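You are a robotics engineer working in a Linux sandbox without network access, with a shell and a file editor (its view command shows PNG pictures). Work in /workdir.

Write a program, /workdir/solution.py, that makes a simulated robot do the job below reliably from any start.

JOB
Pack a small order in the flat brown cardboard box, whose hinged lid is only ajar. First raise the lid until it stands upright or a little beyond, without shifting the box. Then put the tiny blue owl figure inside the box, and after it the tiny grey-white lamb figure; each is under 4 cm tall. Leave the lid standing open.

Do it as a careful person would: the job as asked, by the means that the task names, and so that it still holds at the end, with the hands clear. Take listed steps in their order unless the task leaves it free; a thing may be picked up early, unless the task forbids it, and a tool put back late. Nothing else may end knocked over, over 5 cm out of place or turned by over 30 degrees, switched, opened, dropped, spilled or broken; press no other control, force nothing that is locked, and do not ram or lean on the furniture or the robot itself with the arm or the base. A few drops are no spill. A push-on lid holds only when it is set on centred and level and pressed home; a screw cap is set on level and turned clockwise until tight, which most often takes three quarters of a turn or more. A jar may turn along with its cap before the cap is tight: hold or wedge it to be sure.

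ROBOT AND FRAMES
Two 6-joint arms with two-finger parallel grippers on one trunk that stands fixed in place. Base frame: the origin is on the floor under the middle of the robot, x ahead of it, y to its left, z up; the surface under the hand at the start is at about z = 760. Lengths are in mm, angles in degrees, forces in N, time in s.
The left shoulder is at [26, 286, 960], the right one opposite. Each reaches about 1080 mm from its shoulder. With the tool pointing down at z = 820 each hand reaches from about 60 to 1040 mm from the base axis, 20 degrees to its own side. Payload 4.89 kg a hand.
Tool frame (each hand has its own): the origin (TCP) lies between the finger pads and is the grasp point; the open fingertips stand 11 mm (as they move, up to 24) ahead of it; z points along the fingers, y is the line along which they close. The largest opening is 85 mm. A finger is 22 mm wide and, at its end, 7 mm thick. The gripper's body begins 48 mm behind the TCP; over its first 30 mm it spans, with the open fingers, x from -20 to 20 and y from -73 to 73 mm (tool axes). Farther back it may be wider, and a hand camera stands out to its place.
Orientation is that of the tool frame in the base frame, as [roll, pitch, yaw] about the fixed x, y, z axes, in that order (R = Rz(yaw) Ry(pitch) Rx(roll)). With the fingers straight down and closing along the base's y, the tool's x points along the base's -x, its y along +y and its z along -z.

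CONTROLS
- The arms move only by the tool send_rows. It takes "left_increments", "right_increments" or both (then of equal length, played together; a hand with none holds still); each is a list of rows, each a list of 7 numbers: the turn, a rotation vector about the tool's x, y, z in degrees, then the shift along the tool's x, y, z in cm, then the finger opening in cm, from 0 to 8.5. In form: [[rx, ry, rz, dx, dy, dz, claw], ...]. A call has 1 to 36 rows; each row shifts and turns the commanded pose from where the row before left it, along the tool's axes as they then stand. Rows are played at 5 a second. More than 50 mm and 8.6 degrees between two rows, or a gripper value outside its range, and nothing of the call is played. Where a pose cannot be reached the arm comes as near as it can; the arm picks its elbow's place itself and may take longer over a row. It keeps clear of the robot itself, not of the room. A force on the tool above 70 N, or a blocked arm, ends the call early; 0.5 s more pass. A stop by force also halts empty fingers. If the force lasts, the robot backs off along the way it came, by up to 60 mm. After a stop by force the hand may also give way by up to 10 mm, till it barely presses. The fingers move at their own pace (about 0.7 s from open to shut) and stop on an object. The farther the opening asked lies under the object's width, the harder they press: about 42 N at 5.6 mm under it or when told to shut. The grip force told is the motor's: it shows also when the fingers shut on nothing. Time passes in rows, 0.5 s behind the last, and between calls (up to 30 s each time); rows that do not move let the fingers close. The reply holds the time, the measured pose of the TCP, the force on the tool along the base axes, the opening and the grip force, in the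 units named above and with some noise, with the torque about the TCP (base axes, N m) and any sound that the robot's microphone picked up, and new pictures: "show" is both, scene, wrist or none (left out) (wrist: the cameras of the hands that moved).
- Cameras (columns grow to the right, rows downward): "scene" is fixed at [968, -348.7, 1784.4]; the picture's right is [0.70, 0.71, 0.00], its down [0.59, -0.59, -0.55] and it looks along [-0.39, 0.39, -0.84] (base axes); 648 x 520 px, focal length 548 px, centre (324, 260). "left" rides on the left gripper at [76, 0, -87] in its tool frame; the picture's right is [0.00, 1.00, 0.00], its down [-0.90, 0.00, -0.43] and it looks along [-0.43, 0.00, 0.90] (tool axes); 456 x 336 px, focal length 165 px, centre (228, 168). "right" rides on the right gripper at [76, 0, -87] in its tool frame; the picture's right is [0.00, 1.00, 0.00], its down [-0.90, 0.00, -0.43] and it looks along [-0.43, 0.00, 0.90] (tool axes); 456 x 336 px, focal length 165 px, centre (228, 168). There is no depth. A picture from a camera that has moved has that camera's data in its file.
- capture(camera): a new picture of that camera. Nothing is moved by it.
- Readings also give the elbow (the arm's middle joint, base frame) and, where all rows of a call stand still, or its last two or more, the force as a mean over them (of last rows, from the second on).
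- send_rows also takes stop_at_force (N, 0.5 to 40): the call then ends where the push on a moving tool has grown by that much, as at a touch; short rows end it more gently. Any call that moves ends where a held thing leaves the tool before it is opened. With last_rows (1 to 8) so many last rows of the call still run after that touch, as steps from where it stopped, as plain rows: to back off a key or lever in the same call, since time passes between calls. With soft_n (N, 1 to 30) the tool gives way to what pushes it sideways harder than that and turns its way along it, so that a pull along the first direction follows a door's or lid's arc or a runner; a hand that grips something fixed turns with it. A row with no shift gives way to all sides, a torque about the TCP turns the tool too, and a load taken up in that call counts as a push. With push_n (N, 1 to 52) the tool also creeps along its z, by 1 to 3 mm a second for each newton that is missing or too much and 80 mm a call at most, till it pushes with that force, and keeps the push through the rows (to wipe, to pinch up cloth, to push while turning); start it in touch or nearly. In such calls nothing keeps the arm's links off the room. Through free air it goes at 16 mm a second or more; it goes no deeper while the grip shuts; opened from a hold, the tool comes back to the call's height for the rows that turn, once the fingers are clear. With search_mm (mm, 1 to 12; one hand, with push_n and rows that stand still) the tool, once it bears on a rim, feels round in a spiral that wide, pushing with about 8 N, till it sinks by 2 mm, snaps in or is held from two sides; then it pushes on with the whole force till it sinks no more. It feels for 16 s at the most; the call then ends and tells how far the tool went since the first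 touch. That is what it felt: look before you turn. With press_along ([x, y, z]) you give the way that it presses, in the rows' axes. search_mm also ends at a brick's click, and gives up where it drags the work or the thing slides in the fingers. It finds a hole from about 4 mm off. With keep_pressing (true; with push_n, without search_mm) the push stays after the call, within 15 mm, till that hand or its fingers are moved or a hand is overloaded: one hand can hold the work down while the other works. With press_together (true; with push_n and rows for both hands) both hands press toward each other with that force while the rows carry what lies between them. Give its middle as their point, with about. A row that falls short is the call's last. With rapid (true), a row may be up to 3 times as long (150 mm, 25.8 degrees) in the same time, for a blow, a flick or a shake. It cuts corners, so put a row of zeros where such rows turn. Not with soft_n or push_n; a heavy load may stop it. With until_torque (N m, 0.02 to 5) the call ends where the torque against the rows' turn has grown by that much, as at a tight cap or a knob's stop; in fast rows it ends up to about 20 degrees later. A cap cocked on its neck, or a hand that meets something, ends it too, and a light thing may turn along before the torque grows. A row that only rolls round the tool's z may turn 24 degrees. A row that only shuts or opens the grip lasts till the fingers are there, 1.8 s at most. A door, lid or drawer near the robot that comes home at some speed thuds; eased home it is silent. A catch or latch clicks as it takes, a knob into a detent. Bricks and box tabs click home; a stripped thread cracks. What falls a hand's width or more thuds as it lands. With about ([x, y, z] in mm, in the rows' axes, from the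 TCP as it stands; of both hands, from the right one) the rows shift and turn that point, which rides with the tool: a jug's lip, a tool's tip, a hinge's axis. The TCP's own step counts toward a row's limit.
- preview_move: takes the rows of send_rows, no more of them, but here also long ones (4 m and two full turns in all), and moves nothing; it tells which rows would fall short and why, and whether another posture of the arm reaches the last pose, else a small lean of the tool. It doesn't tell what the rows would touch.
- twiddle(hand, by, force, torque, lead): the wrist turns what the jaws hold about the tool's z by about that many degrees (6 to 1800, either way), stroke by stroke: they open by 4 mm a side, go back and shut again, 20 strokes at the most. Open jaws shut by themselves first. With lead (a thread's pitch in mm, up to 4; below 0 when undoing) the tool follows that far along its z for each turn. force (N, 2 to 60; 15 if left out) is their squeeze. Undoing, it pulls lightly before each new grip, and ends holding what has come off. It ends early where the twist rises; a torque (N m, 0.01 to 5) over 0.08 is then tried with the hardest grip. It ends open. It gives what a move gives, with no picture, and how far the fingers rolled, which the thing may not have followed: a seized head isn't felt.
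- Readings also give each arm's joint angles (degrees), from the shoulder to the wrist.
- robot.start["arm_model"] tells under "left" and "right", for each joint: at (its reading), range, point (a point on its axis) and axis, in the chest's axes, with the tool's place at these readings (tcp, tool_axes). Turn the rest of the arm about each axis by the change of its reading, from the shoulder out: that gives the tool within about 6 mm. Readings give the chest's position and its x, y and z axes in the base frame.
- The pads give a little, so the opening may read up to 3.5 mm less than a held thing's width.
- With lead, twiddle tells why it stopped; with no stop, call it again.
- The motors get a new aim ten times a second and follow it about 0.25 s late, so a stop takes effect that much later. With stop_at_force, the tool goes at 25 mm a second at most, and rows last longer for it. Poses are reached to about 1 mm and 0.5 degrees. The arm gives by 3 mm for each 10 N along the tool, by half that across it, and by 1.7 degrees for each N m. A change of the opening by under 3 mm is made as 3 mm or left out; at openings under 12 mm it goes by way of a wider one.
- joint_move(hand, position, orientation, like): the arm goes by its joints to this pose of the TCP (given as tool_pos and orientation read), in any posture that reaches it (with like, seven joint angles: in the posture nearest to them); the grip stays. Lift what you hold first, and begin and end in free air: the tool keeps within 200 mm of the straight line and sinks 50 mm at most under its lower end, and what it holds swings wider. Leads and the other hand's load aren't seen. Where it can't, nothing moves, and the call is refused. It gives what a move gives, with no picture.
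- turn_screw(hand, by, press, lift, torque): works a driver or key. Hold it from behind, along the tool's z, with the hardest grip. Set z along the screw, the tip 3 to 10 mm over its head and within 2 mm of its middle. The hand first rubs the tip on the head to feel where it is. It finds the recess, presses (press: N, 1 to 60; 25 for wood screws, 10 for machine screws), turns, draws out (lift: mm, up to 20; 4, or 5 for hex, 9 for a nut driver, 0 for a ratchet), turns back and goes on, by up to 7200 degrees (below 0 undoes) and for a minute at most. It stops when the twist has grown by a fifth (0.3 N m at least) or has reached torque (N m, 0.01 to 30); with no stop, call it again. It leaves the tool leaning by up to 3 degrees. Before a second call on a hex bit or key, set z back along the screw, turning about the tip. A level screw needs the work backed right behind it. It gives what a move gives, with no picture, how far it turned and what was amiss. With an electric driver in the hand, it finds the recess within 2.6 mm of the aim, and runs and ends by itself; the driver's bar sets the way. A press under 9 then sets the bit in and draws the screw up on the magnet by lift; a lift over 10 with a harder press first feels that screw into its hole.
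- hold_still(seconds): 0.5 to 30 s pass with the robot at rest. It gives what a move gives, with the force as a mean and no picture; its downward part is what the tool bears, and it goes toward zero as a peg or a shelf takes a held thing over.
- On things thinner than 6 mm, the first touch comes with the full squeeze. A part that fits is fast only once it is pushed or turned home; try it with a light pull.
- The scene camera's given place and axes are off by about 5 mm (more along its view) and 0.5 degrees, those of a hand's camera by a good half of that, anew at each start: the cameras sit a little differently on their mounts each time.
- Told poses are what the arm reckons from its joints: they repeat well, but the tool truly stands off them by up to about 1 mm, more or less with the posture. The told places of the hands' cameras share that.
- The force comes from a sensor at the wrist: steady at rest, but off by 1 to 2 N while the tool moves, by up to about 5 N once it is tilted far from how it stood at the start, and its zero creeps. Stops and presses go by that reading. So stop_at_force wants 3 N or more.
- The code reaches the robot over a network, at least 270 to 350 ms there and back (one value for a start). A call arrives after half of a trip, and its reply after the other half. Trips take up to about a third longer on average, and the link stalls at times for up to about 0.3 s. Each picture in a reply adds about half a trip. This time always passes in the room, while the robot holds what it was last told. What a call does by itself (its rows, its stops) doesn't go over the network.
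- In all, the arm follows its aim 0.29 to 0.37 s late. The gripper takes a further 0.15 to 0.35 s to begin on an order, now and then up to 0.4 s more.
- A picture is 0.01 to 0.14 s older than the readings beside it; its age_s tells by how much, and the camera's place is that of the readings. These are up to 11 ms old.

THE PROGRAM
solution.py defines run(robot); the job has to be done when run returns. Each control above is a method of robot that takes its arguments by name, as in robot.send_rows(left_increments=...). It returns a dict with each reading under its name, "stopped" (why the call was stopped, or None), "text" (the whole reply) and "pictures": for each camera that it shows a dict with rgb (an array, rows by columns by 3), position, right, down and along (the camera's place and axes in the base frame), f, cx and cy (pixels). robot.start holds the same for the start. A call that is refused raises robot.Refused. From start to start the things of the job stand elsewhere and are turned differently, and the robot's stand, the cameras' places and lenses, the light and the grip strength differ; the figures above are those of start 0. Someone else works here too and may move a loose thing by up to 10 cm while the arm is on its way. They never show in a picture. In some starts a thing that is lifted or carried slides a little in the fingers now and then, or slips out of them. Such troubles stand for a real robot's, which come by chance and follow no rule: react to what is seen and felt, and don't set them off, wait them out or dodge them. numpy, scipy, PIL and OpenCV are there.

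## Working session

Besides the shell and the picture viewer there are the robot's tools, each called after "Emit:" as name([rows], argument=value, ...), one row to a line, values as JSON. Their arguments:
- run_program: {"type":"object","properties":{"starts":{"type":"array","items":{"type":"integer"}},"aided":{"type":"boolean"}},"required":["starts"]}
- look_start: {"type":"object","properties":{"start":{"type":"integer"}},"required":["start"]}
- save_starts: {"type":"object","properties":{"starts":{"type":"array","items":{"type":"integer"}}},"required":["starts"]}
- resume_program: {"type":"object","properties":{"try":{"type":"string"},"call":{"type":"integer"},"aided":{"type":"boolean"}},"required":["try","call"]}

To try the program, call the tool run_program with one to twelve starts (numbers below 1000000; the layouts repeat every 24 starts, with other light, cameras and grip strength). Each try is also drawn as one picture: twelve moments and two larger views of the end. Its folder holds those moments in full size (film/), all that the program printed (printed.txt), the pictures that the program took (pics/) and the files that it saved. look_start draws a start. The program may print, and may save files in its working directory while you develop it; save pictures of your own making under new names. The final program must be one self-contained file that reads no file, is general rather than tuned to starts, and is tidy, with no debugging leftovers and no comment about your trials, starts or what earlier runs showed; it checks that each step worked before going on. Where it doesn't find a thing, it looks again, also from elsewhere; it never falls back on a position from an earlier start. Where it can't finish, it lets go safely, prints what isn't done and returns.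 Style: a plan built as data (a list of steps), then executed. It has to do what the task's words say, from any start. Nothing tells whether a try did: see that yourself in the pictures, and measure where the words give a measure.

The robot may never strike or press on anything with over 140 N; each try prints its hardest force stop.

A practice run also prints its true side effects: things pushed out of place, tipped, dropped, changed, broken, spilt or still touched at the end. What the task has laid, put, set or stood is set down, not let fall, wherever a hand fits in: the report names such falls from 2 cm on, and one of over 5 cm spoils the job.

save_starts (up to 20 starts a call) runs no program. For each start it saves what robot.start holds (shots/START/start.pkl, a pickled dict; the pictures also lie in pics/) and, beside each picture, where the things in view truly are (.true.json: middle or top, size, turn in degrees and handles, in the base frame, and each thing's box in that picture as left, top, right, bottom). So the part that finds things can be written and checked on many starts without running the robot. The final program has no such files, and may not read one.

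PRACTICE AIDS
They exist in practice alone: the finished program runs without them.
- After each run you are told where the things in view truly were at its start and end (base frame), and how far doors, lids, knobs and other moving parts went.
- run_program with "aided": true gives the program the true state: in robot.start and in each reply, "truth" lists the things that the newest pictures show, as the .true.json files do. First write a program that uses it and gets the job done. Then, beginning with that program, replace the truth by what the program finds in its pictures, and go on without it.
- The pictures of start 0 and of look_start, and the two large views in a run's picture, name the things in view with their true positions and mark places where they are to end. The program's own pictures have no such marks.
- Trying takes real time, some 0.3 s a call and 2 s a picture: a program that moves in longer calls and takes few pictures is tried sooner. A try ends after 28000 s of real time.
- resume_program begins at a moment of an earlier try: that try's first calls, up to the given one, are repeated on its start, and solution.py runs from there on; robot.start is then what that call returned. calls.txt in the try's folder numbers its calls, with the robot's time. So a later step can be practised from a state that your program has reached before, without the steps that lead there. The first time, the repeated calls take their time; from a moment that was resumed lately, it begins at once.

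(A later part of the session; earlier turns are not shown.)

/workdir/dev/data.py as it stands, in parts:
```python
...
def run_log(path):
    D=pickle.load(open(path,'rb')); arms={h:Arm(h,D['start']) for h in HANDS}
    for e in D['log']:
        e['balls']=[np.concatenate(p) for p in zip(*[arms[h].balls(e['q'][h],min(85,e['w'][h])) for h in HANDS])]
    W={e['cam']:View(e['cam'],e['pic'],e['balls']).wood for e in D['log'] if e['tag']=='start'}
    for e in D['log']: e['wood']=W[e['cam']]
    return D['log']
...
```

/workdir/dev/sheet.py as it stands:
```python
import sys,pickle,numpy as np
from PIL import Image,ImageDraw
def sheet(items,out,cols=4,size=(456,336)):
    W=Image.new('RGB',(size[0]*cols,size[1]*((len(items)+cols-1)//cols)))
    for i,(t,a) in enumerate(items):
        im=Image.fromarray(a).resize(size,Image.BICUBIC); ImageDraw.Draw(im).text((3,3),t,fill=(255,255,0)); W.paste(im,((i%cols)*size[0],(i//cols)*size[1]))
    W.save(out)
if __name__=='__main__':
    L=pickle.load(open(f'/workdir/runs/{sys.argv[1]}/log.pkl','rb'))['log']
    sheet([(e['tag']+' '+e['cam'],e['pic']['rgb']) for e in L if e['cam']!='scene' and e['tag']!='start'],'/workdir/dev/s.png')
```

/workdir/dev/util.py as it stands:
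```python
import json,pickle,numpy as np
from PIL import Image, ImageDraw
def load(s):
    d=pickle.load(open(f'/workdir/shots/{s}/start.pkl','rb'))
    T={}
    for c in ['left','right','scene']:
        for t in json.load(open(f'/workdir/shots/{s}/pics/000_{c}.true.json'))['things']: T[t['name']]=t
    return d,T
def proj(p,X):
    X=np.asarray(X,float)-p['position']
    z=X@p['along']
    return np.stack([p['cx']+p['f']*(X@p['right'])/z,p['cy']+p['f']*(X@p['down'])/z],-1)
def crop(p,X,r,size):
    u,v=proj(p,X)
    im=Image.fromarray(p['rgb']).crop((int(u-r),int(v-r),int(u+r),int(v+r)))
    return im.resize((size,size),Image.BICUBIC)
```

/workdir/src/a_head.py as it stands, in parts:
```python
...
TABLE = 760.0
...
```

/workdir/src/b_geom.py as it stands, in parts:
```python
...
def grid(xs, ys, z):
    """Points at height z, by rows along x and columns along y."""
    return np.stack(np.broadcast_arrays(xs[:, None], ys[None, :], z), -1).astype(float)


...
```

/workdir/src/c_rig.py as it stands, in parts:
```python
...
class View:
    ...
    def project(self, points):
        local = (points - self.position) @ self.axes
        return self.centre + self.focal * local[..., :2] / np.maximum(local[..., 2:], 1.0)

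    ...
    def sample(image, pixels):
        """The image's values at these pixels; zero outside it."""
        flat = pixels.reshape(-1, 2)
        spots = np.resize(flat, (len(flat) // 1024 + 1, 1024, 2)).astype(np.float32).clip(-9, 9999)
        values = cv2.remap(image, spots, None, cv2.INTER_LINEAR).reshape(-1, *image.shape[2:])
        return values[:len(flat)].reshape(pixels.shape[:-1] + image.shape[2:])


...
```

```bash
cd /workdir; cat > src/e_fig.py <<'E'
# ---------------------------------------------------------------- seeing the figures

def smooth(image, sigma):
    return cv2.GaussianBlur(image, (0, 0), sigma)


def texture(view):
    """The picture's fine detail and colours, which the arm's moving shadow leaves alone."""
    light = view.tone[..., 0]
    return np.dstack([2 * (light - smooth(light, 4.0)), view.tone[..., 1:]])


def surface_points(views, target, reach=130.0, cell=1.5):
    """Points on the surfaces round the target, by matching each view with the others on level planes.

    Returns the points and their tones.
    """
    heights = TABLE + np.arange(-10, 90, 2.5)
    images = [np.dstack([texture(view), view.clear]) for view in views]
    steps = np.arange(-reach, reach, cell)
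    points, tones = [], []
    for view, image in zip(views, images):
        anchors = grid(target[0] + steps, target[1] + steps, TABLE + 20)
        pixels = view.project(anchors)
        own = view.sample(image, pixels)
        rays = (anchors - view.position) / (TABLE + 20 - view.position[2])
        costs = []
        for z in heights:
            plane = view.position + rays * (z - view.position[2])
            misfits = []
            for other, other_image in zip(views, images):
                if other is not view:
                    seen = other.sample(other_image, other.project(plane))
                    misfit = np.minimum(abs(seen - own)[..., :3].sum(-1), 0.6)
                    misfits.append(smooth(np.where(seen[..., 3] > 0.99, misfit, 0.3), 2.0))
            costs.append(np.sort(misfits, axis=0)[:2].mean(0))
        costs = ndimage.gaussian_filter1d(np.array(costs), 0.6, axis=0)
        best = costs.argmin(0).clip(1, len(heights) - 2)
        below, least, above = (np.take_along_axis(costs, best[None] + k, 0)[0] for k in (-1, 0, 1))
        z = heights[best] + 1.25 * ((below - above) / (below + above - 2 * least + 1e-6)).clip(-1, 1)
        rival = np.where(abs(heights[:, None, None] - z) > 10, costs, 9).min(0)
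        sure = (own[..., 3] > 0.99) & (least < 0.8 * rival - 0.005)
        points.append((view.position + rays * (z - view.position[2])[..., None])[sure])
        tones.append(view.sample(view.tone, pixels)[sure])
    return points, tones


E
cd dev; cat > t6.py <<'E'
from data import *
items=[]
for r,n in [('005_start27','owl'),('005_start24','owl'),('005_start27','lam'),('005_start29','lam')]:
    L=run_log(f'/workdir/runs/{r}/log.pkl'); name={'owl':'owl figure','lam':'lamb figure'}[n]
    es=[next((e for e in L if e['tag']==n+t),None) for t in('look0','look1','look2','look3')]; es=[e for e in es if e]
    X=np.array(es[0]['T'][name]['centre']); vs=[view(e) for e in es]; t0=time.time()
    P,Tn=surface_points(vs,X); print(len(vs),time.time()-t0)
    st=np.arange(-130,130,1.); items.append((r,vs[-1].sample(vs[-1].rgb,vs[-1].project(grid(X[0]+st,X[1]+st,TABLE+10)))))
    for p in (P+[np.zeros((0,3))]*3)[:4]:
        H=np.full((87,87),-99.); ij=((p[:,:2]-X[:2]+130)/3).astype(int); ok=((ij>=0)&(ij<87)).all(1); np.maximum.at(H,tuple(ij[ok].T),p[ok,2]-TABLE)
        im=cv2.applyColorMap(np.clip((H+10)/70*255,0,255).astype(np.uint8),cv2.COLORMAP_TURBO)[...,::-1].copy(); im[H==-99]=0
        items.append(('',cv2.resize(im,None,fx=4,fy=4,interpolation=cv2.INTER_NEAREST)))
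sheet(items,'/workdir/dev/s.png',5,(348,348))
E
python3 t6.py
```

```text
4 1.0421123504638672
4 1.005493402481079
4 1.0189404487609863
3 0.6282305717468262
```

View /workdir/dev/s.png

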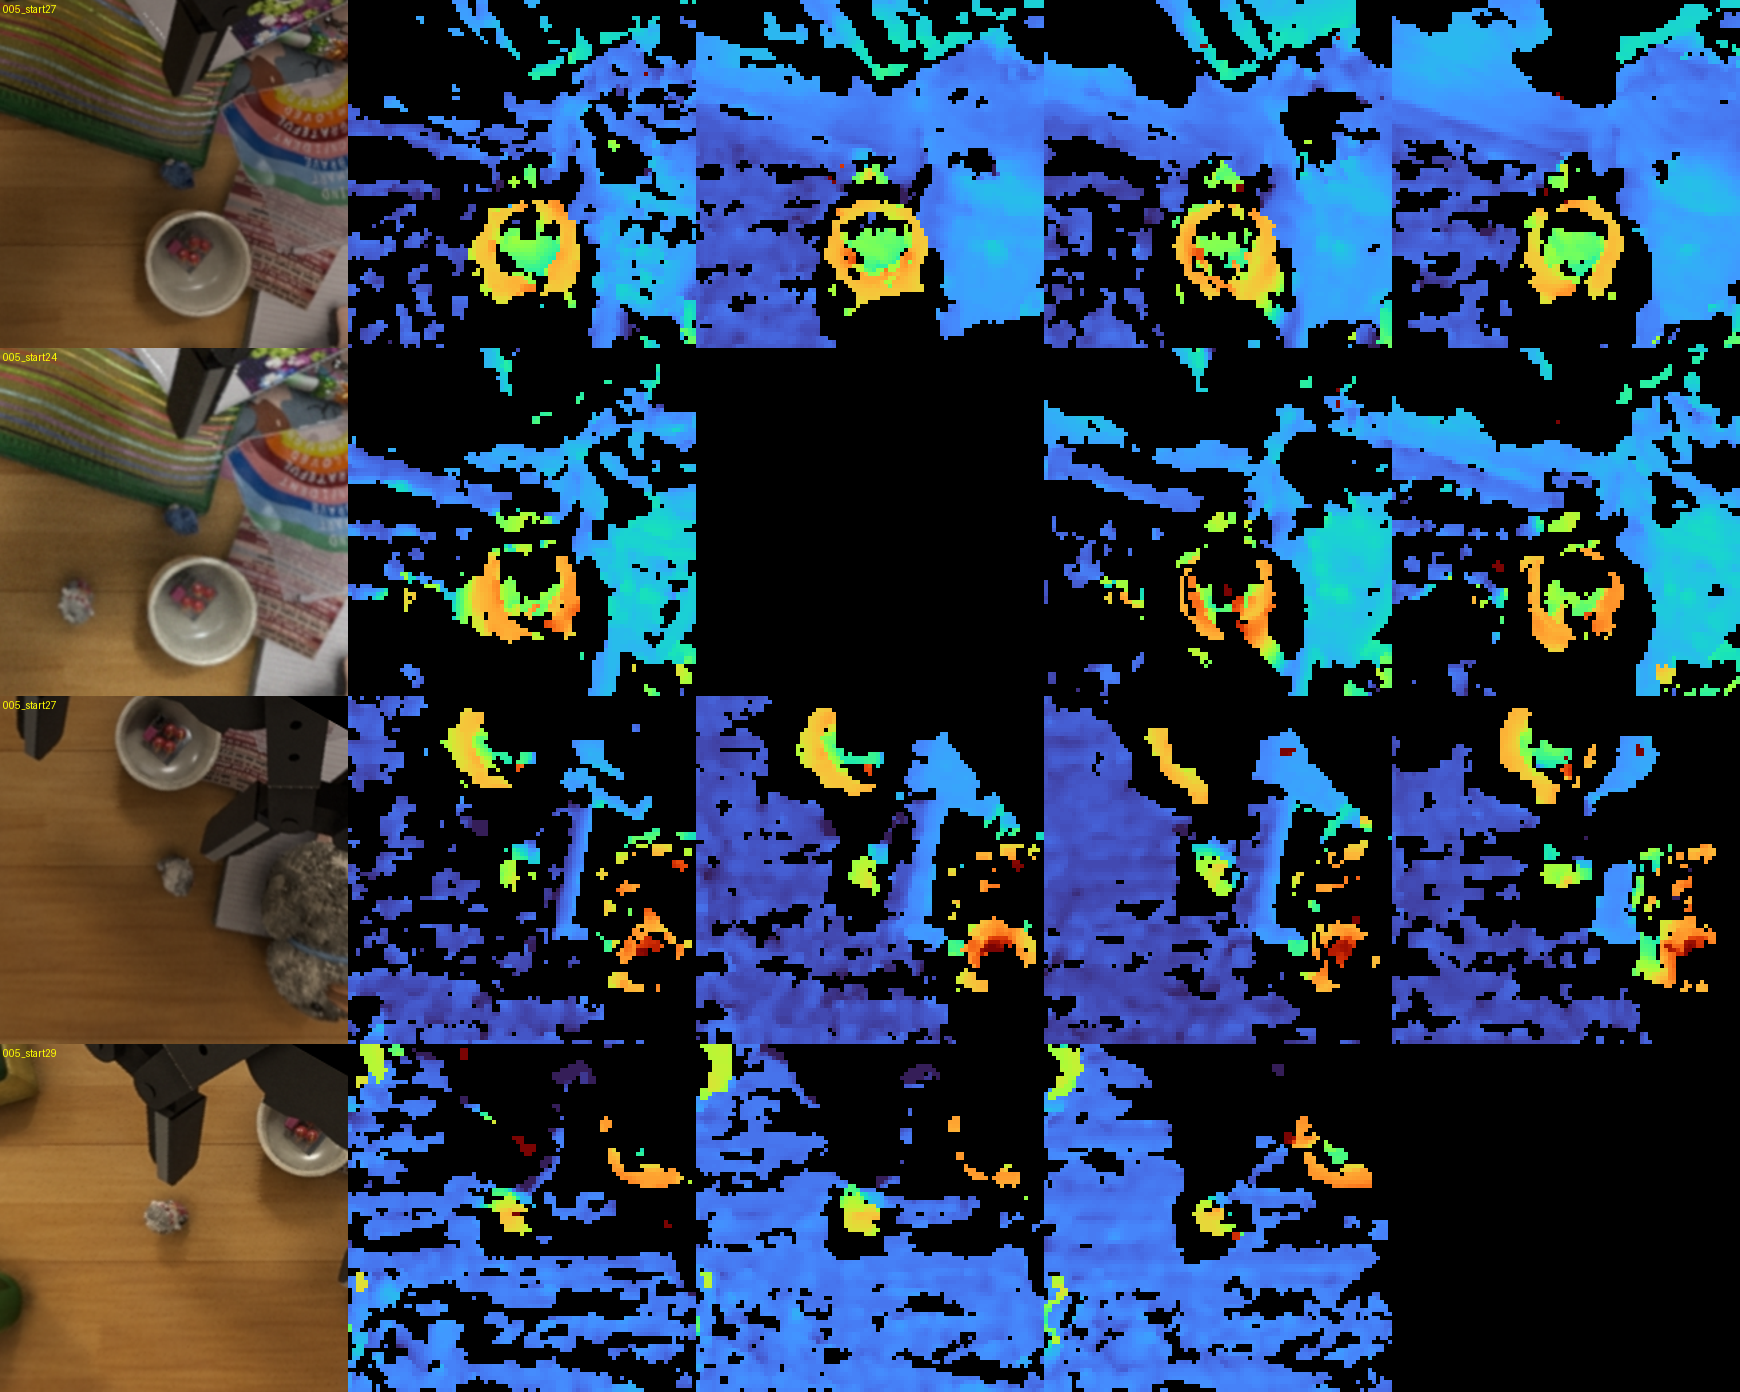

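```bash
cd /workdir; ls; ls src dev runs; wc -l src/*.py dev/*.py; cat src/a_head.py src/b_geom.py
```

```text
dev
pics
runs
shots
solution.py
src
start0
dev:
aided.py
base.py
boxes.png
data.py
exp1.py
feas.py
figs.png
grip.png
ov.py
ov2.png
ov2.py
s.png
sheet.py
sheet0.png
sheet1.png
sheet2.png
sheet3.png
t1.py
t2.py
t3.py
t4.py
t5.py
t6.py
util.py

runs:
003_start7
004_start0
004_start1
005_start24
005_start26
005_start27
005_start28
005_start29
005_start30
005_start31
005_start32

src:
a_head.py
b_geom.py
c_rig.py
d_box.py
e_fig.py
   22 src/a_head.py
  298 src/b_geom.py
  141 src/c_rig.py
  164 src/d_box.py
   47 src/e_fig.py
  142 dev/aided.py
   70 dev/base.py
   29 dev/data.py
   35 dev/exp1.py
   44 dev/feas.py
   34 dev/ov.py
   27 dev/ov2.py
   10 dev/sheet.py
   10 dev/t1.py
   33 dev/t2.py
    8 dev/t3.py
   11 dev/t4.py
    6 dev/t5.py
   13 dev/t6.py
   16 dev/util.py
 1160 total
"""Pack a small order: raise the mailer box's lid, then set the owl and the lamb inside.

Lengths are in mm and angles in degrees, in the robot's base frame.
"""
from dataclasses import dataclass, replace
from itertools import product

import cv2
import numpy as np
from scipy import ndimage
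from scipy.sparse.csgraph import dijkstra
from scipy.spatial.transform import Rotation

HANDS = ("left", "right")
TABLE = 760.0
UP = np.array([0.0, 0.0, 1.0])


class Trouble(Exception):
    """A step did not work out."""


# ---------------------------------------------------------------- geometry

def norm(v):
    return np.linalg.norm(v, axis=-1)


def unit(v):
    return v / norm(v)[..., None]


def dot(a, b):
    return np.sum(a * b, axis=-1)


def sin(a):
    return np.sin(np.radians(a))


def cos(a):
    return np.cos(np.radians(a))


def heading(azimuth):
    return np.stack([cos(azimuth), sin(azimuth), np.zeros_like(azimuth, float)], -1)


def azimuth_of(v):
    return np.degrees(np.arctan2(v[..., 1], v[..., 0]))


def grid(xs, ys, z):
    """Points at height z, by rows along x and columns along y."""
    return np.stack(np.broadcast_arrays(xs[:, None], ys[None, :], z), -1).astype(float)


def table_grid(step):
    """Points on the part of the table that the hands can reach."""
    return grid(np.arange(200, 1130, step), np.arange(-750, 750, step), TABLE)


def tool_frame(azimuth, tilt, roll=0.0):
    """Fingers leaning from straight down toward azimuth; at roll 0 the camera is on top."""
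    ahead = heading(azimuth)
    z = ahead * sin(tilt) - UP * cos(tilt)
    top = ahead * cos(tilt) + UP * sin(tilt)
    x = top * cos(roll) + np.cross(z, top) * sin(roll)
    return np.stack([x, np.cross(z, x), z], -1)


def turn_between(a, b):
    """The angle between orientations."""
    return np.degrees(np.arccos(np.clip((np.sum(a * b, axis=(-1, -2)) - 1) / 2, -1, 1)))


@dataclass(frozen=True)
class Block:
    """A solid cuboid that spans low..high along the given axes from origin."""
    origin: np.ndarray
    axes: np.ndarray
    low: tuple
    high: tuple

    def distance(self, points):
        local = (points - self.origin) @ self.axes
        out = np.maximum(self.low - local, local - self.high)
        return norm(np.maximum(out, 0)) + np.minimum(out.max(-1), 0)


STAND = (Block(np.zeros(3), np.eye(3), (-160, -570, 0), (160, 570, 800)),
         Block(np.zeros(3), np.eye(3), (-115, -30, 0), (-50, 30, 2000)))


@dataclass(frozen=True)
class Box:
    """The mailer box: its middle, the azimuth that its front faces, and the lid's angle."""
    x: float
    y: float
    facing: float
    lid: float

    HALF_WIDTH, HALF_DEPTH, HEIGHT, WALL = 110.0, 85.0, 60.0, 6.0
    LID_LENGTH, TAB_END, TAB_HALF_WIDTH = 171.0, 196.0, 30.0
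    FLAP_AT, FLAP_DEPTH, FLAP_HALF_WIDTH = 163.0, 28.0, 102.0
    FLOOR = TABLE + 2.0

    def frame(self):
        """The middle of the foot, with axes along the hinge, to the front and up."""
        axes = np.stack([heading(self.facing - 90), heading(self.facing), UP], -1)
        return np.array([self.x, self.y, TABLE]), axes

    def lid_frame(self):
        """The middle of the hinge, with axes along it, out to the tab and out of the lid's top."""
        origin, axes = self.frame()
        c, s = cos(self.lid), sin(self.lid)
        hinge = origin + axes @ [0, -self.HALF_DEPTH, self.HEIGHT + 1]
        return hinge, axes @ [[1, 0, 0], [0, c, -s], [0, s, c]]

    def walls(self):
        w, d, h, t = self.HALF_WIDTH, self.HALF_DEPTH, self.HEIGHT, self.WALL
        spans = [((-w, -d, 0), (w, t - d, h)), ((-w, d - t, 0), (w, d, h)),
                 ((-w, -d, 0), (t - w, d, h)), ((w - t, -d, 0), (w, d, h))]
        return [Block(*self.frame(), *span) for span in spans]

    def cover(self):
        """The lid with its flaps, and the tab."""
        w, t = self.HALF_WIDTH, self.TAB_HALF_WIDTH
        return [Block(*self.lid_frame(), (-w, 0, -self.FLAP_DEPTH), (w, self.FLAP_AT + 2, 2)),
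                Block(*self.lid_frame(), (-w, 0, -2), (w, self.LID_LENGTH, 2)),
                Block(*self.lid_frame(), (-t, 0, -2), (t, self.TAB_END, 2))]

    def blocks(self):
        return self.walls() + self.cover()

    def holds(self, point):
        origin, axes = self.frame()
        along, ahead, up = (point - origin) @ axes
        return abs(along) < self.HALF_WIDTH and abs(ahead) < self.HALF_DEPTH and up < self.HEIGHT

    def shift_from(self, other):
        """About how far the box's corners lie from where they do in another estimate."""
        turn = abs((self.facing - other.facing + 180) % 360 - 180)
        return np.hypot(self.x - other.x, self.y - other.y) + np.radians(turn) * self.HALF_WIDTH


# ---------------------------------------------------------------- arms

FINGER_TIP = 24.0
FINGER_HALF_WIDTH = 11.0
FINGER_THICKNESS = 7.0
HAND_CAMERA = np.array([76.0, 0.0, -87.0])


def hand_balls(opening):
    """Balls (x, y, z, radius) in the tool frame that enclose the hand; the pads come first."""
    side, back = opening / 2, 13 * (opening / 85) ** 3
    pads = [(x, s * (side + 3.5), z - back, 6) for s in (-1, 1) for x in (-5, 5) for z in (18, 6, -6)]
    links = [ball for s in (-1, 1) for ball in ((0, s * (side + 15), -22 - back, 17),
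                                                (0, s * (side / 2 + 36), -48, 20), (0, s * 46, -74, 24))]
    body = [(0, 0, -68, 28), (0, 0, -100, 42), (-42, 0, -90, 27), (80, 0, -96, 22), (55, 0, -110, 16),
            (0, 0, -135, 42), (0, 0, -170, 46)]
    return np.array(pads + links + body, float)


class Arm:
    """Closed-form kinematics of one arm in its elbow-up posture. Joint vectors may be stacked."""
    LOW = np.array([-150, -85, 24, -55, 25, -170])
    HIGH = np.array([150, 100, 156, 260, 155, 170])
    UPPER_OFFSET = 138.0
    # The links' balls: base and upper arm, forearm, wrist.
    RADII = np.array([70, 62] + [58] * 8 + [58] + [44] * 7 + [48] * 6, float)
    UPPER, FORE, WRIST = slice(0, 10), slice(10, 18), slice(18, 24)

    def __init__(self, hand, start):
        model = start["arm_model"][hand]
        chest = np.array(start["chest position"])
        points, axes = np.array(model["point"]) + chest, np.array(model["axis"])
        self.hand = hand
        self.side = 1 if hand == "left" else -1
        self.base = points[0]
        self.upper = norm(np.cross(points[3] - points[0], axes[1]))
        self.fore = norm(np.cross(points[4] - points[3], axes[1]))
        self.offset = abs((points[5] - points[0]) @ axes[1])
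        self.wrist = abs((points[6] - points[5]) @ axes[5])
        self.tool = abs((model["tcp"] + chest - points[5]) @ axes[6])

    def solve(self, p, R):
        """The joints that put the tool at p, R; NaN where that is beyond their comfortable range."""
        s, z = self.side, R[..., 2]
        centre = p - self.tool * z - self.base
        with np.errstate(invalid="ignore", divide="ignore"):
            swing = azimuth_of(centre) + s * np.degrees(np.arcsin(self.offset / norm(centre[..., :2])))
            ahead = heading(swing)
            inward = s * np.cross(ahead, UP)
            wrist = s * unit(np.cross(inward, z))
            end = centre - self.wrist * wrist
            u, v = dot(end, ahead), end[..., 2]
            bend = np.arccos((u * u + v * v - self.upper ** 2 - self.fore ** 2) / (2 * self.upper * self.fore))
            lean = np.arctan2(u, v) - np.arctan2(self.fore * np.sin(bend), self.upper + self.fore * np.cos(bend))
            pitch = lean + bend + np.pi / 2 - np.arctan2(dot(wrist, ahead), wrist[..., 2])
            roll = np.arctan2(-s * dot(R[..., 1], wrist), -dot(R[..., 0], wrist))
            q = np.degrees(np.stack([-s * np.radians(swing), lean, bend, (pitch + 1.3) % (2 * np.pi) - 1.3,
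                                     np.arccos(dot(z, inward)), roll], -1))
        q[~np.all((q >= self.LOW) & (q <= self.HIGH), -1)] = np.nan
        return q

    def chain(self, q):
        """The tool's pose at q, and the centres of the links' balls."""
        q = np.asarray(q, float)[..., None]
        swing, lean, bend, pitch, yaw, roll = (q[..., i, :] for i in range(6))
        s = self.side
        ahead = heading(-s * swing[..., 0])
        inward = s * np.cross(ahead, UP)

        def leaning(angle):
            return ahead * sin(angle) + UP * cos(angle)

        base = self.base + 0 * ahead
        elbow = base + self.upper * leaning(lean)
        end = elbow + self.fore * leaning(lean + bend)
        wrist = leaning(lean + bend - pitch + 90)
        knuckle = end + self.offset * inward
        centre = knuckle + self.wrist * wrist
        z = inward * cos(yaw) + s * np.cross(wrist, inward) * sin(yaw)
        x = s * np.cross(z, wrist) * sin(roll) - wrist * cos(roll)
        balls = [base - 90 * UP, base]
        balls += [base + (elbow - base) * t + self.UPPER_OFFSET * inward for t in np.linspace(0, 1, 8)]
        balls += [elbow + (end - elbow) * t for t in np.linspace(0, 1, 8)]
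        balls += [(end + knuckle) / 2, knuckle - 20 * wrist, knuckle + 40 * wrist,
                  centre - 20 * z, centre + 10 * z, centre + 40 * z]
        return centre + self.tool * z, np.stack([x, np.cross(z, x), z], -1), np.stack(balls, -2)

    def pose(self, q):
        return self.chain(q)[:2]

    def balls(self, q, opening):
        """Centres and radii of the balls of the links and then of the hand."""
        p, R, links = self.chain(q)
        hand = hand_balls(opening)
        centres = p[..., None, :] + np.einsum("...ij,kj->...ki", R, hand[:, :3])
        return np.concatenate([links, centres], -2), np.concatenate([self.RADII, hand[:, 3]])


def gaps(a, a_radii, b, b_radii):
    """The smallest gap between two sets of balls."""
    return (norm(a[..., :, None, :] - b[..., None, :, :]) - a_radii[:, None] - b_radii).min((-1, -2))


@dataclass(frozen=True)
class Space:
    """What one arm has to stay clear of."""
    arm: Arm
    opening: float
    other: tuple
    blocks: tuple
    margin: float = 20.0
    headroom: float = 70.0

    LINK_HEADROOM, LINK_MARGIN, ROBOT_MARGIN = 70.0, 22.0, 30.0

    def slack(self, q):
        """The room left beyond the margins at q; below zero the pose won't do."""
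        centres, radii = self.arm.balls(q, self.opening)
        is_link = np.arange(len(radii)) < len(Arm.RADII)
        moving = slice(3, None)
        room = centres[..., 2] - TABLE - np.where(is_link, self.LINK_HEADROOM, self.headroom)
        for block in self.blocks:
            room = np.minimum(room, block.distance(centres) - np.where(is_link, self.LINK_MARGIN, self.margin))
        for block in STAND:
            room = np.minimum(room, block.distance(centres) - self.ROBOT_MARGIN)
        wrist_on, hand = slice(Arm.WRIST.start, None), slice(Arm.WRIST.stop, None)
        own = np.minimum(
            gaps(centres[..., wrist_on, :], radii[wrist_on], centres[..., Arm.UPPER, :], radii[Arm.UPPER]),
            gaps(centres[..., hand, :], radii[hand], centres[..., Arm.FORE, :], radii[Arm.FORE]))
        robot = np.minimum(own, gaps(centres, radii, *self.other) - self.ROBOT_MARGIN) - self.ROBOT_MARGIN
        return np.nan_to_num(np.minimum((room - radii)[..., moving].min(-1), robot), nan=-np.inf)

    def between(self, a, b, step=20.0):
        """Joint vectors from a to b, close enough that no part of the arm travels much over step."""
        probe = self.arm.balls(np.linspace(a, b, 5), self.opening)[0]
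        travel = norm(np.diff(probe, axis=0)).sum(0).max()
        return np.linspace(a, b, int(travel / step) + 2)

    def route(self, start, goal, height_cost=0.0):
        """Joint vectors between which the arm moves freely from start to goal, or None."""
        least = min(0.0, self.slack(start), self.slack(goal)) - 1.0
        if not height_cost and self.slack(self.between(start, goal)).min() >= least:
            return [start, goal]
        random = np.random.default_rng(0)
        for count, spread in ((300, 110.0), (900, 220.0)):
            share = random.uniform(-0.2, 1.2, (count, 1)).clip(0, 1)
            q = start + share * (goal - start)
            p, R = self.arm.pose(q + random.normal(0, spread / 20, q.shape))
            shift = random.normal(0, spread, p.shape) * random.uniform(0, 1.5, (count, 1))
            shift[::2, 2] = abs(shift[::2, 2]) * 0.15
            q = self.arm.solve(p + shift, R)
            nodes = np.vstack([start, goal, q[self.slack(q) >= 0]])
            p = self.arm.pose(nodes)[0]
            height = (p[:, 2, None] + p[:, 2]) / 2 - TABLE
            cost = (norm(p[:, None] - p) * (1 + height_cost * height)
                    + 2 * norm(nodes[:, None] - nodes) + 60)
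            free = set()
            for _ in range(1500):
                total, before = dijkstra(cost, indices=1, return_predecessors=True)
                if np.isinf(total[0]):
                    break
                chain = [0]
                while chain[-1] != 1:
                    chain.append(before[chain[-1]])
                for a, b in zip(chain, chain[1:]):
                    if (a, b) not in free and self.slack(self.between(nodes[a], nodes[b])).min() < least:
                        cost[a, b] = cost[b, a] = np.inf
                        break
                    free.add((a, b))
                else:
                    return list(nodes[chain])
        return None
```

```bash
cd /workdir; cat src/c_rig.py src/d_box.py src/e_fig.py
```

```text
# ---------------------------------------------------------------- the robot

class View:
    """A picture with its camera.

    tone holds, for each pixel, the logarithms of green, red/green and green/blue, less those of
    the table's wood in this camera. clear marks the pixels in which the robot does not show.
    """

    def __init__(self, camera, picture, balls, wood=None):
        self.camera = camera
        self.rgb = picture["rgb"]
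        self.position = np.array(picture["position"], float)
        self.axes = np.stack([picture["right"], picture["down"], picture["along"]], -1)
        self.focal = picture["f"]
        self.centre = np.array([picture["cx"], picture["cy"]]) - 0.5
        self.clear = np.ones(self.rgb.shape[:2], np.float32)
        rays = self.rays(self.pixels())
        for centre, radius in zip(*balls):
            offset = centre - self.position
            if norm(offset) > radius + 15:
                self.clear *= rays @ offset < np.sqrt(offset @ offset - radius ** 2)
        red, green, blue = cv2.split(np.log(cv2.GaussianBlur(self.rgb.astype(np.float32), (0, 0), 0.8) + 4))
        tone = cv2.merge([green, red - green, green - blue])
        if wood is None:
            seen = self.sample(tone * self.clear[..., None], self.project(table_grid(15.0))).reshape(-1, 3)
            wood = np.median(seen[(seen[:, 1] > 0.12) & (seen[:, 2] - seen[:, 1] > 0.1)], axis=0)
        self.wood = wood
        self.tone = tone - wood

    def pixels(self):
        return np.moveaxis(np.indices(self.clear.shape)[::-1], 0, -1)

    def project(self, points):
        local = (points - self.position) @ self.axes
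        return self.centre + self.focal * local[..., :2] / np.maximum(local[..., 2:], 1.0)

    def rays(self, pixels):
        flat = (pixels - self.centre) / self.focal
        return unit(np.concatenate([flat, np.ones_like(flat[..., :1])], -1) @ self.axes.T)

    def at_height(self, pixels, z):
        rays = self.rays(pixels)
        return self.position + rays * (z - self.position[2]) / np.minimum(rays[..., 2:], -1e-3)

    def pixel_size(self, points):
        """How many mm a pixel covers at these points."""
        return (points - self.position) @ self.axes[:, 2] / self.focal

    @staticmethod
    def sample(image, pixels):
        """The image's values at these pixels; zero outside it."""
        flat = pixels.reshape(-1, 2)
        spots = np.resize(flat, (len(flat) // 1024 + 1, 1024, 2)).astype(np.float32).clip(-9, 9999)
        values = cv2.remap(image, spots, None, cv2.INTER_LINEAR).reshape(-1, *image.shape[2:])
        return values[:len(flat)].reshape(pixels.shape[:-1] + image.shape[2:])


class Rig:
    """Moves the arms by poses and keeps the newest readings."""
    ROW_TURN = 7.5

    def __init__(self, robot):
        self.robot = robot
        self.reply = robot.start
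        self.arms = {hand: Arm(hand, robot.start) for hand in HANDS}
        self.opening = {hand: 85.0 for hand in HANDS}
        self.home = {hand: self.joints(hand) for hand in HANDS}
        self.wood = {}
        self.first_views = {camera: self.view(camera, picture) for camera, picture in robot.start["pictures"].items()}
        self.wood = {camera: view.wood for camera, view in self.first_views.items()}

    def joints(self, hand):
        return np.delete(self.reply[hand + "_joint angles"], 2)

    def pose(self, hand):
        turn = Rotation.from_euler("xyz", self.reply[hand + "_orientation"], degrees=True)
        return np.array(self.reply[hand + "_tool_pos"], float), turn.as_matrix()

    def width(self, hand):
        return self.reply[hand + "_width"]

    def balls(self, hand):
        return self.arms[hand].balls(self.joints(hand), min(self.width(hand), 85.0))

    def view(self, camera, picture):
        balls = [np.concatenate(part) for part in zip(*map(self.balls, HANDS))]
        return View(camera, picture, balls, self.wood.get(camera))

    def look(self, camera):
        return self.view(camera, self.robot.capture(camera=camera)["pictures"][camera])

    def follow(self, hand, poses, step=40.0, opening=None, **options):
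        """Goes through the poses in straight lines. Returns why the robot stopped early, if it did."""
        if opening is not None:
            self.opening[hand] = opening
        rows = []
        p, R = self.pose(hand)
        for goal_p, goal_R in poses:
            turn = Rotation.from_matrix(R.T @ goal_R).as_rotvec(degrees=True)
            count = int(max(norm(goal_p - p) / step, norm(turn) / self.ROW_TURN)) + 1
            for _ in range(count):
                row = [*turn / count, *(goal_p - p) @ R / count / 10, self.opening[hand] / 10]
                rows.append([float(value) for value in row])
                R = R @ Rotation.from_rotvec(turn / count, degrees=True).as_matrix()
            p = goal_p
        for first in range(0, len(rows), 36):
            self.reply = self.robot.send_rows(**{hand + "_increments": rows[first:first + 36]}, **options)
            if self.reply["stopped"]:
                return self.reply["stopped"]
        return None

    def move(self, hand, poses, **options):
        """Like follow, where any stop is trouble."""
        stopped = self.follow(hand, poses, **options)
        if stopped:
            raise Trouble(f"the {hand} arm was stopped: {stopped}")

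    def set_fingers(self, hand, opening):
        self.opening[hand] = opening
        self.reply = self.robot.send_rows(**{hand + "_increments": [[0, 0, 0, 0, 0, 0, opening / 10]] * 2})

    def travel(self, space, goal, step=40.0, height_cost=0.0):
        """Takes the arm to the joints goal by a free route, with a pause at each corner."""
        arm = space.arm
        route = space.route(self.joints(arm.hand), goal, height_cost)
        if route is None:
            raise Trouble(f"the {arm.hand} arm finds no free way")
        poses = []
        for a, b in zip(route, route[1:]):
            p, R = arm.pose(np.linspace(a, b, 30))
            effort = np.maximum(norm(np.diff(p, axis=0)) / step, turn_between(R[1:], R[:-1]) / self.ROW_TURN)
            effort = np.cumsum(np.r_[0, effort + 1e-6])
            marks = np.linspace(0, effort[-1], int(effort[-1] * 1.05) + 2)[1:]
            share = np.interp(marks, effort, np.linspace(0, 1, 30))
            poses += zip(*arm.pose(a + np.r_[share, 1][:, None] * (b - a)))
        self.move(arm.hand, poses, step=step * 1.1, opening=None if self.opening[arm.hand] == 0 and space.opening > 0 and getattr(self, 'holding', False) else space.opening)
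        if norm(self.pose(arm.hand)[0] - poses[-1][0]) > 12:
            raise Trouble(f"the {arm.hand} arm fell short of its goal")


# ---------------------------------------------------------------- seeing the box

def yellowness(tone):
    return tone[..., 2] - tone[..., 1]


def cardboard(view):
    """For each pixel, how like cardboard it is: as red as the wood, but less yellow."""
    tone = cv2.GaussianBlur(view.tone, (0, 0), 1.0)
    return np.exp(-((yellowness(tone) + 0.15) / 0.085) ** 4 - (tone[..., 1] / 0.2) ** 4)


def box_panels(box):
    """The box's flat panels, each as a corner and two sides."""
    w, d, h = box.HALF_WIDTH, box.HALF_DEPTH - box.WALL / 2, box.HEIGHT
    tab, flap, side = box.TAB_HALF_WIDTH, box.FLAP_HALF_WIDTH, w - box.WALL / 2
    body = [[(-w, s * d, 0), (2 * w, 0, 0), (0, 0, h)] for s in (-1, 1)]
    body += [[(s * side, -d, 0), (0, 2 * d, 0), (0, 0, h)] for s in (-1, 1)]
    body += [[(-side, -d, 2), (2 * side, 0, 0), (0, 2 * d, 0)]]
    lid = [[(-w, 0, 0), (2 * w, 0, 0), (0, box.LID_LENGTH, 0)],
           [(-tab, box.LID_LENGTH, 0), (2 * tab, 0, 0), (0, box.TAB_END - box.LID_LENGTH, 0)],
           [(-flap, box.FLAP_AT, 0), (2 * flap, 0, 0), (0, 0, -box.FLAP_DEPTH)]]
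    return np.concatenate([np.array(part) @ axes.T + np.outer([1, 0, 0], origin)
                           for part, (origin, axes) in ((body, box.frame()), (lid, box.lid_frame()))])


def box_edges(box):
    """Points along the box's edges, and the edges' directions there."""
    w, d, h = box.HALF_WIDTH, box.HALF_DEPTH, box.HEIGHT
    tab, flap, length = box.TAB_HALF_WIDTH, box.FLAP_HALF_WIDTH - 8, box.LID_LENGTH
    corners = [(-w, -d), (w, -d), (w, d), (-w, d), (-w, -d)]
    body = [[(*corner, z) for corner in corners] for z in (0, h)]
    body += [[(*corner, 0), (*corner, h)] for corner in corners[:4]]
    lid = [[(-w, 0, 0), (-w, length, 0), (-tab, length, 0), (-tab, box.TAB_END, 0),
            (tab, box.TAB_END, 0), (tab, length, 0), (w, length, 0), (w, 0, 0)],
           [(-flap, box.FLAP_AT, -box.FLAP_DEPTH), (flap, box.FLAP_AT, -box.FLAP_DEPTH)]]
    points, directions = [], []
    for lines, (origin, axes) in ((body, box.frame()), (lid, box.lid_frame())):
        for line in map(np.array, lines):
            for a, b in zip(line, line[1:]):
                count = int(norm(b - a) / 7)
                points.append(origin + np.linspace(a, b, 2 * count + 1)[1::2] @ axes.T)
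                directions += [axes @ unit(b - a)] * count
    return np.concatenate(points), np.array(directions)


def hidden_by(box, points, eye):
    """Which of the points the box's panels hide from the eye."""
    hidden = np.zeros(points.shape[:-1], bool)
    for corner, a, b in box_panels(box):
        to_panel = np.linalg.inv([a, b, unit(np.cross(a, b))])
        near, far = (eye - corner) @ to_panel, (points - corner) @ to_panel
        crosses = (near[2] * far[..., 2] < 0) & (abs(far[..., 2]) > 1.5)
        share = near[2] / np.where(crosses, near[2] - far[..., 2], 1.0)
        hit = (near + (far - near) * share[..., None])[..., :2]
        hidden |= crosses & np.all((hit > 0) & (hit < 1), -1)
    return hidden


def edge_strength(view, pixels, normals, reach):
    """How clearly, from 0 to 1, a cardboard edge runs through each pixel moved along its normal."""
    offsets = np.arange(-reach - 1.5, reach + 1.6, 0.5)
    spots = pixels[:, None] + offsets[:, None] * normals[:, None]
    along = normals[:, None, ::-1] * [1, -1]
    tone = np.mean([view.sample(view.tone, spots + k * along) for k in (-1.5, 0, 1.5)], axis=0)
    before, after = tone[:, :-6], tone[:, 6:]
    change = np.hypot((after - before)[..., 0] / 0.25, yellowness(after - before) / 0.08)
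    brown = np.maximum(*(np.exp(-(yellowness(side) / 0.3 + 0.4) ** 4 - (side[..., 1] / 0.25) ** 4)
                         for side in (before, after)))
    clear = view.sample(view.clear, spots).min(1) > 0.99
    return offsets[3:-3], brown * change ** 2 / (1 + change ** 2), clear


def fit_box(box, views, reaches=(20, 14, 10, 7, 5, 4, 3), fit_lid=True):
    """Draws the box's outline onto the edges in the views, whose cameras may sit a little off.

    Returns the box and its support: the mean strength of the edges found on the outline.
    """
    fields = ("x", "y", "facing", "lid")
    cameras = sorted({view.camera for view in views})
    play = np.concatenate([(0.3, 0.3, 0.6) if camera in HANDS else (1.2, 1.2, 1.2) for camera in cameras])
    mounts = np.zeros(len(play))
    support = 0.0
    for reach in reaches:
        points, directions = box_edges(box)
        nudged = [box_edges(replace(box, **{field: getattr(box, field) + 1}))[0] for field in fields]
        stiffness = np.diag(np.r_[0.05, 0.05, 0.2, 2.0 if fit_lid else 1e9, 0.05 / play ** 2])
        pull = -stiffness @ np.r_[np.zeros(4), mounts]
        found = []
        for view in views:
            mount = 3 * cameras.index(view.camera) + np.arange(3)
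            shift = view.axes @ mounts[mount]
            pixels = view.project(points + shift)
            along = view.project(points + shift + directions) - pixels
            normals = along[:, ::-1] * [1, -1] / (norm(along)[:, None] + 1e-9)
            size = max(np.median(view.pixel_size(points)), 0.6)
            offsets, strength, clear = edge_strength(view, pixels, normals, max(round(reach / size), 2))
            use = clear & (norm(along) * size > 0.3) & ~hidden_by(box, points + shift, view.position)
            strength = strength[use]
            peaks = strength * (strength == ndimage.maximum_filter1d(strength, 5, axis=1))
            best = np.argmax(peaks * np.exp(-0.7 * (offsets / offsets[-1]) ** 2), axis=1)
            weight = peaks[np.arange(len(best)), best] ** 2 / (1 + (2 * offsets[best] / offsets[-1]) ** 2)
            moved = nudged + [points + axis for axis in view.axes.T]
            slopes = np.zeros((len(best), len(pull)))
            slopes[:, np.r_[:4, 4 + mount]] = np.stack(
                [dot(view.project(p + shift) - pixels, normals)[use] for p in moved], -1)
            stiffness += slopes.T * weight @ slopes
            pull += slopes.T * weight @ offsets[best]
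            found += list(peaks[:, abs(offsets) <= max(1.5, 2.5 / size)].max(1))
        step = np.linalg.solve(stiffness, pull)
        box = replace(box, **{field: float(getattr(box, field) + change) for field, change in zip(fields, step)})
        mounts += step[4:]
        support = np.sum(found) / (len(found) + 10)
    return box, support


def box_guesses(views, lids, near=None):
    """Poses in which the box's panels fall on cardboard in all views, and its surroundings don't."""
    likeness = [np.dstack([cardboard(view) * view.clear, view.clear]) for view in views]

    def share(centres, shapes, unseen):
        seen = sum(view.sample(image, view.project(centres[..., None, :] + shape)).sum(-2)
                   for view, image, shape in zip(views, likeness, shapes))
        return (seen[..., 0] + 8 * unseen) / (seen[..., 1] + 8)

    centres = table_grid(20.0)
    core = np.array(list(product((-55, 0, 55), (-55, 0, 55), (5, 55))))
    ring = 175 * heading(np.arange(0, 360, 15))
    score = share(centres, [core] * len(views), 0) - 0.7 * share(centres, [ring] * len(views), 1)
    if near is not None:
        score[norm(centres - near.frame()[0]) > 150] = -2
    peaks = (score == ndimage.maximum_filter(score, 9)) & (score > score.max() - 0.25)
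    steps = np.arange(-50, 51, 10.0)
    inside = np.array(list(product([1], (0.04, 0.5, 0.96), (0.06, 0.5, 0.94))))
    guesses = []
    for centre in centres[peaks][np.argsort(-score[peaks])[:3]]:
        places = centre + grid(steps, steps, 0).reshape(-1, 3)
        for facing, lid in product(range(0, 360, 10), lids):
            box = Box(centre[0], centre[1], facing, lid)
            points, directions = (part[::4] for part in box_edges(box))
            around = []
            for view in views:
                rays = unit(points - view.position)
                aside = 14 * unit(np.cross(rays, directions))
                beside = np.concatenate([points + aside, points - aside])
                behind = view.position + 3 * (beside - view.position)
                around.append(beside[~hidden_by(box, behind, view.position)] - centre)
            shape = (inside @ box_panels(box)).reshape(-1, 3) - centre
            fit = share(places, [shape] * len(views), 0) - share(places, around, 1)
            guesses.append((fit.max(), Box(*places[fit.argmax(), :2], facing, lid)))
    best = []
    for _, box in sorted(guesses, key=lambda guess: -guess[0]):
        if all(box.shift_from(other) > 35 or box.lid != other.lid for other in best):
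            best.append(box)
    return best[:4 + 2 * len(lids)]


def find_box(views, lids, near=None):
    """The box that the views support best, and its support; lids are rough angles to start from."""
    guesses = box_guesses(views, lids, near) + ([] if near is None else [near])
    box, _ = max((fit_box(guess, views) for guess in guesses), key=lambda fit: fit[1])
    return fit_box(box, views, (10, 7, 5, 4, 3, 3))


# ---------------------------------------------------------------- seeing the figures

def smooth(image, sigma):
    return cv2.GaussianBlur(image, (0, 0), sigma)


def texture(view):
    """The picture's fine detail and colours, which the arm's moving shadow leaves alone."""
    light = view.tone[..., 0]
    return np.dstack([2 * (light - smooth(light, 4.0)), view.tone[..., 1:]])


def surface_points(views, target, reach=130.0, cell=1.5):
    """Points on the surfaces round the target, by matching each view with the others on level planes.

    Returns the points and their tones.
    """
    heights = TABLE + np.arange(-10, 90, 2.5)
    images = [np.dstack([texture(view), view.clear]) for view in views]
    steps = np.arange(-reach, reach, cell)
    points, tones = [], []
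    for view, image in zip(views, images):
        anchors = grid(target[0] + steps, target[1] + steps, TABLE + 20)
        pixels = view.project(anchors)
        own = view.sample(image, pixels)
        rays = (anchors - view.position) / (TABLE + 20 - view.position[2])
        costs = []
        for z in heights:
            plane = view.position + rays * (z - view.position[2])
            misfits = []
            for other, other_image in zip(views, images):
                if other is not view:
                    seen = other.sample(other_image, other.project(plane))
                    misfit = np.minimum(abs(seen - own)[..., :3].sum(-1), 0.6)
                    misfits.append(smooth(np.where(seen[..., 3] > 0.99, misfit, 0.3), 2.0))
            costs.append(np.sort(misfits, axis=0)[:2].mean(0))
        costs = ndimage.gaussian_filter1d(np.array(costs), 0.6, axis=0)
        best = costs.argmin(0).clip(1, len(heights) - 2)
        below, least, above = (np.take_along_axis(costs, best[None] + k, 0)[0] for k in (-1, 0, 1))
        z = heights[best] + 1.25 * ((below - above) / (below + above - 2 * least + 1e-6)).clip(-1, 1)
        rival = np.where(abs(heights[:, None, None] - z) > 10, costs, 9).min(0)
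        sure = (own[..., 3] > 0.99) & (least < 0.8 * rival - 0.005)
        points.append((view.position + rays * (z - view.position[2])[..., None])[sure])
        tones.append(view.sample(view.tone, pixels)[sure])
    return points, tones
```

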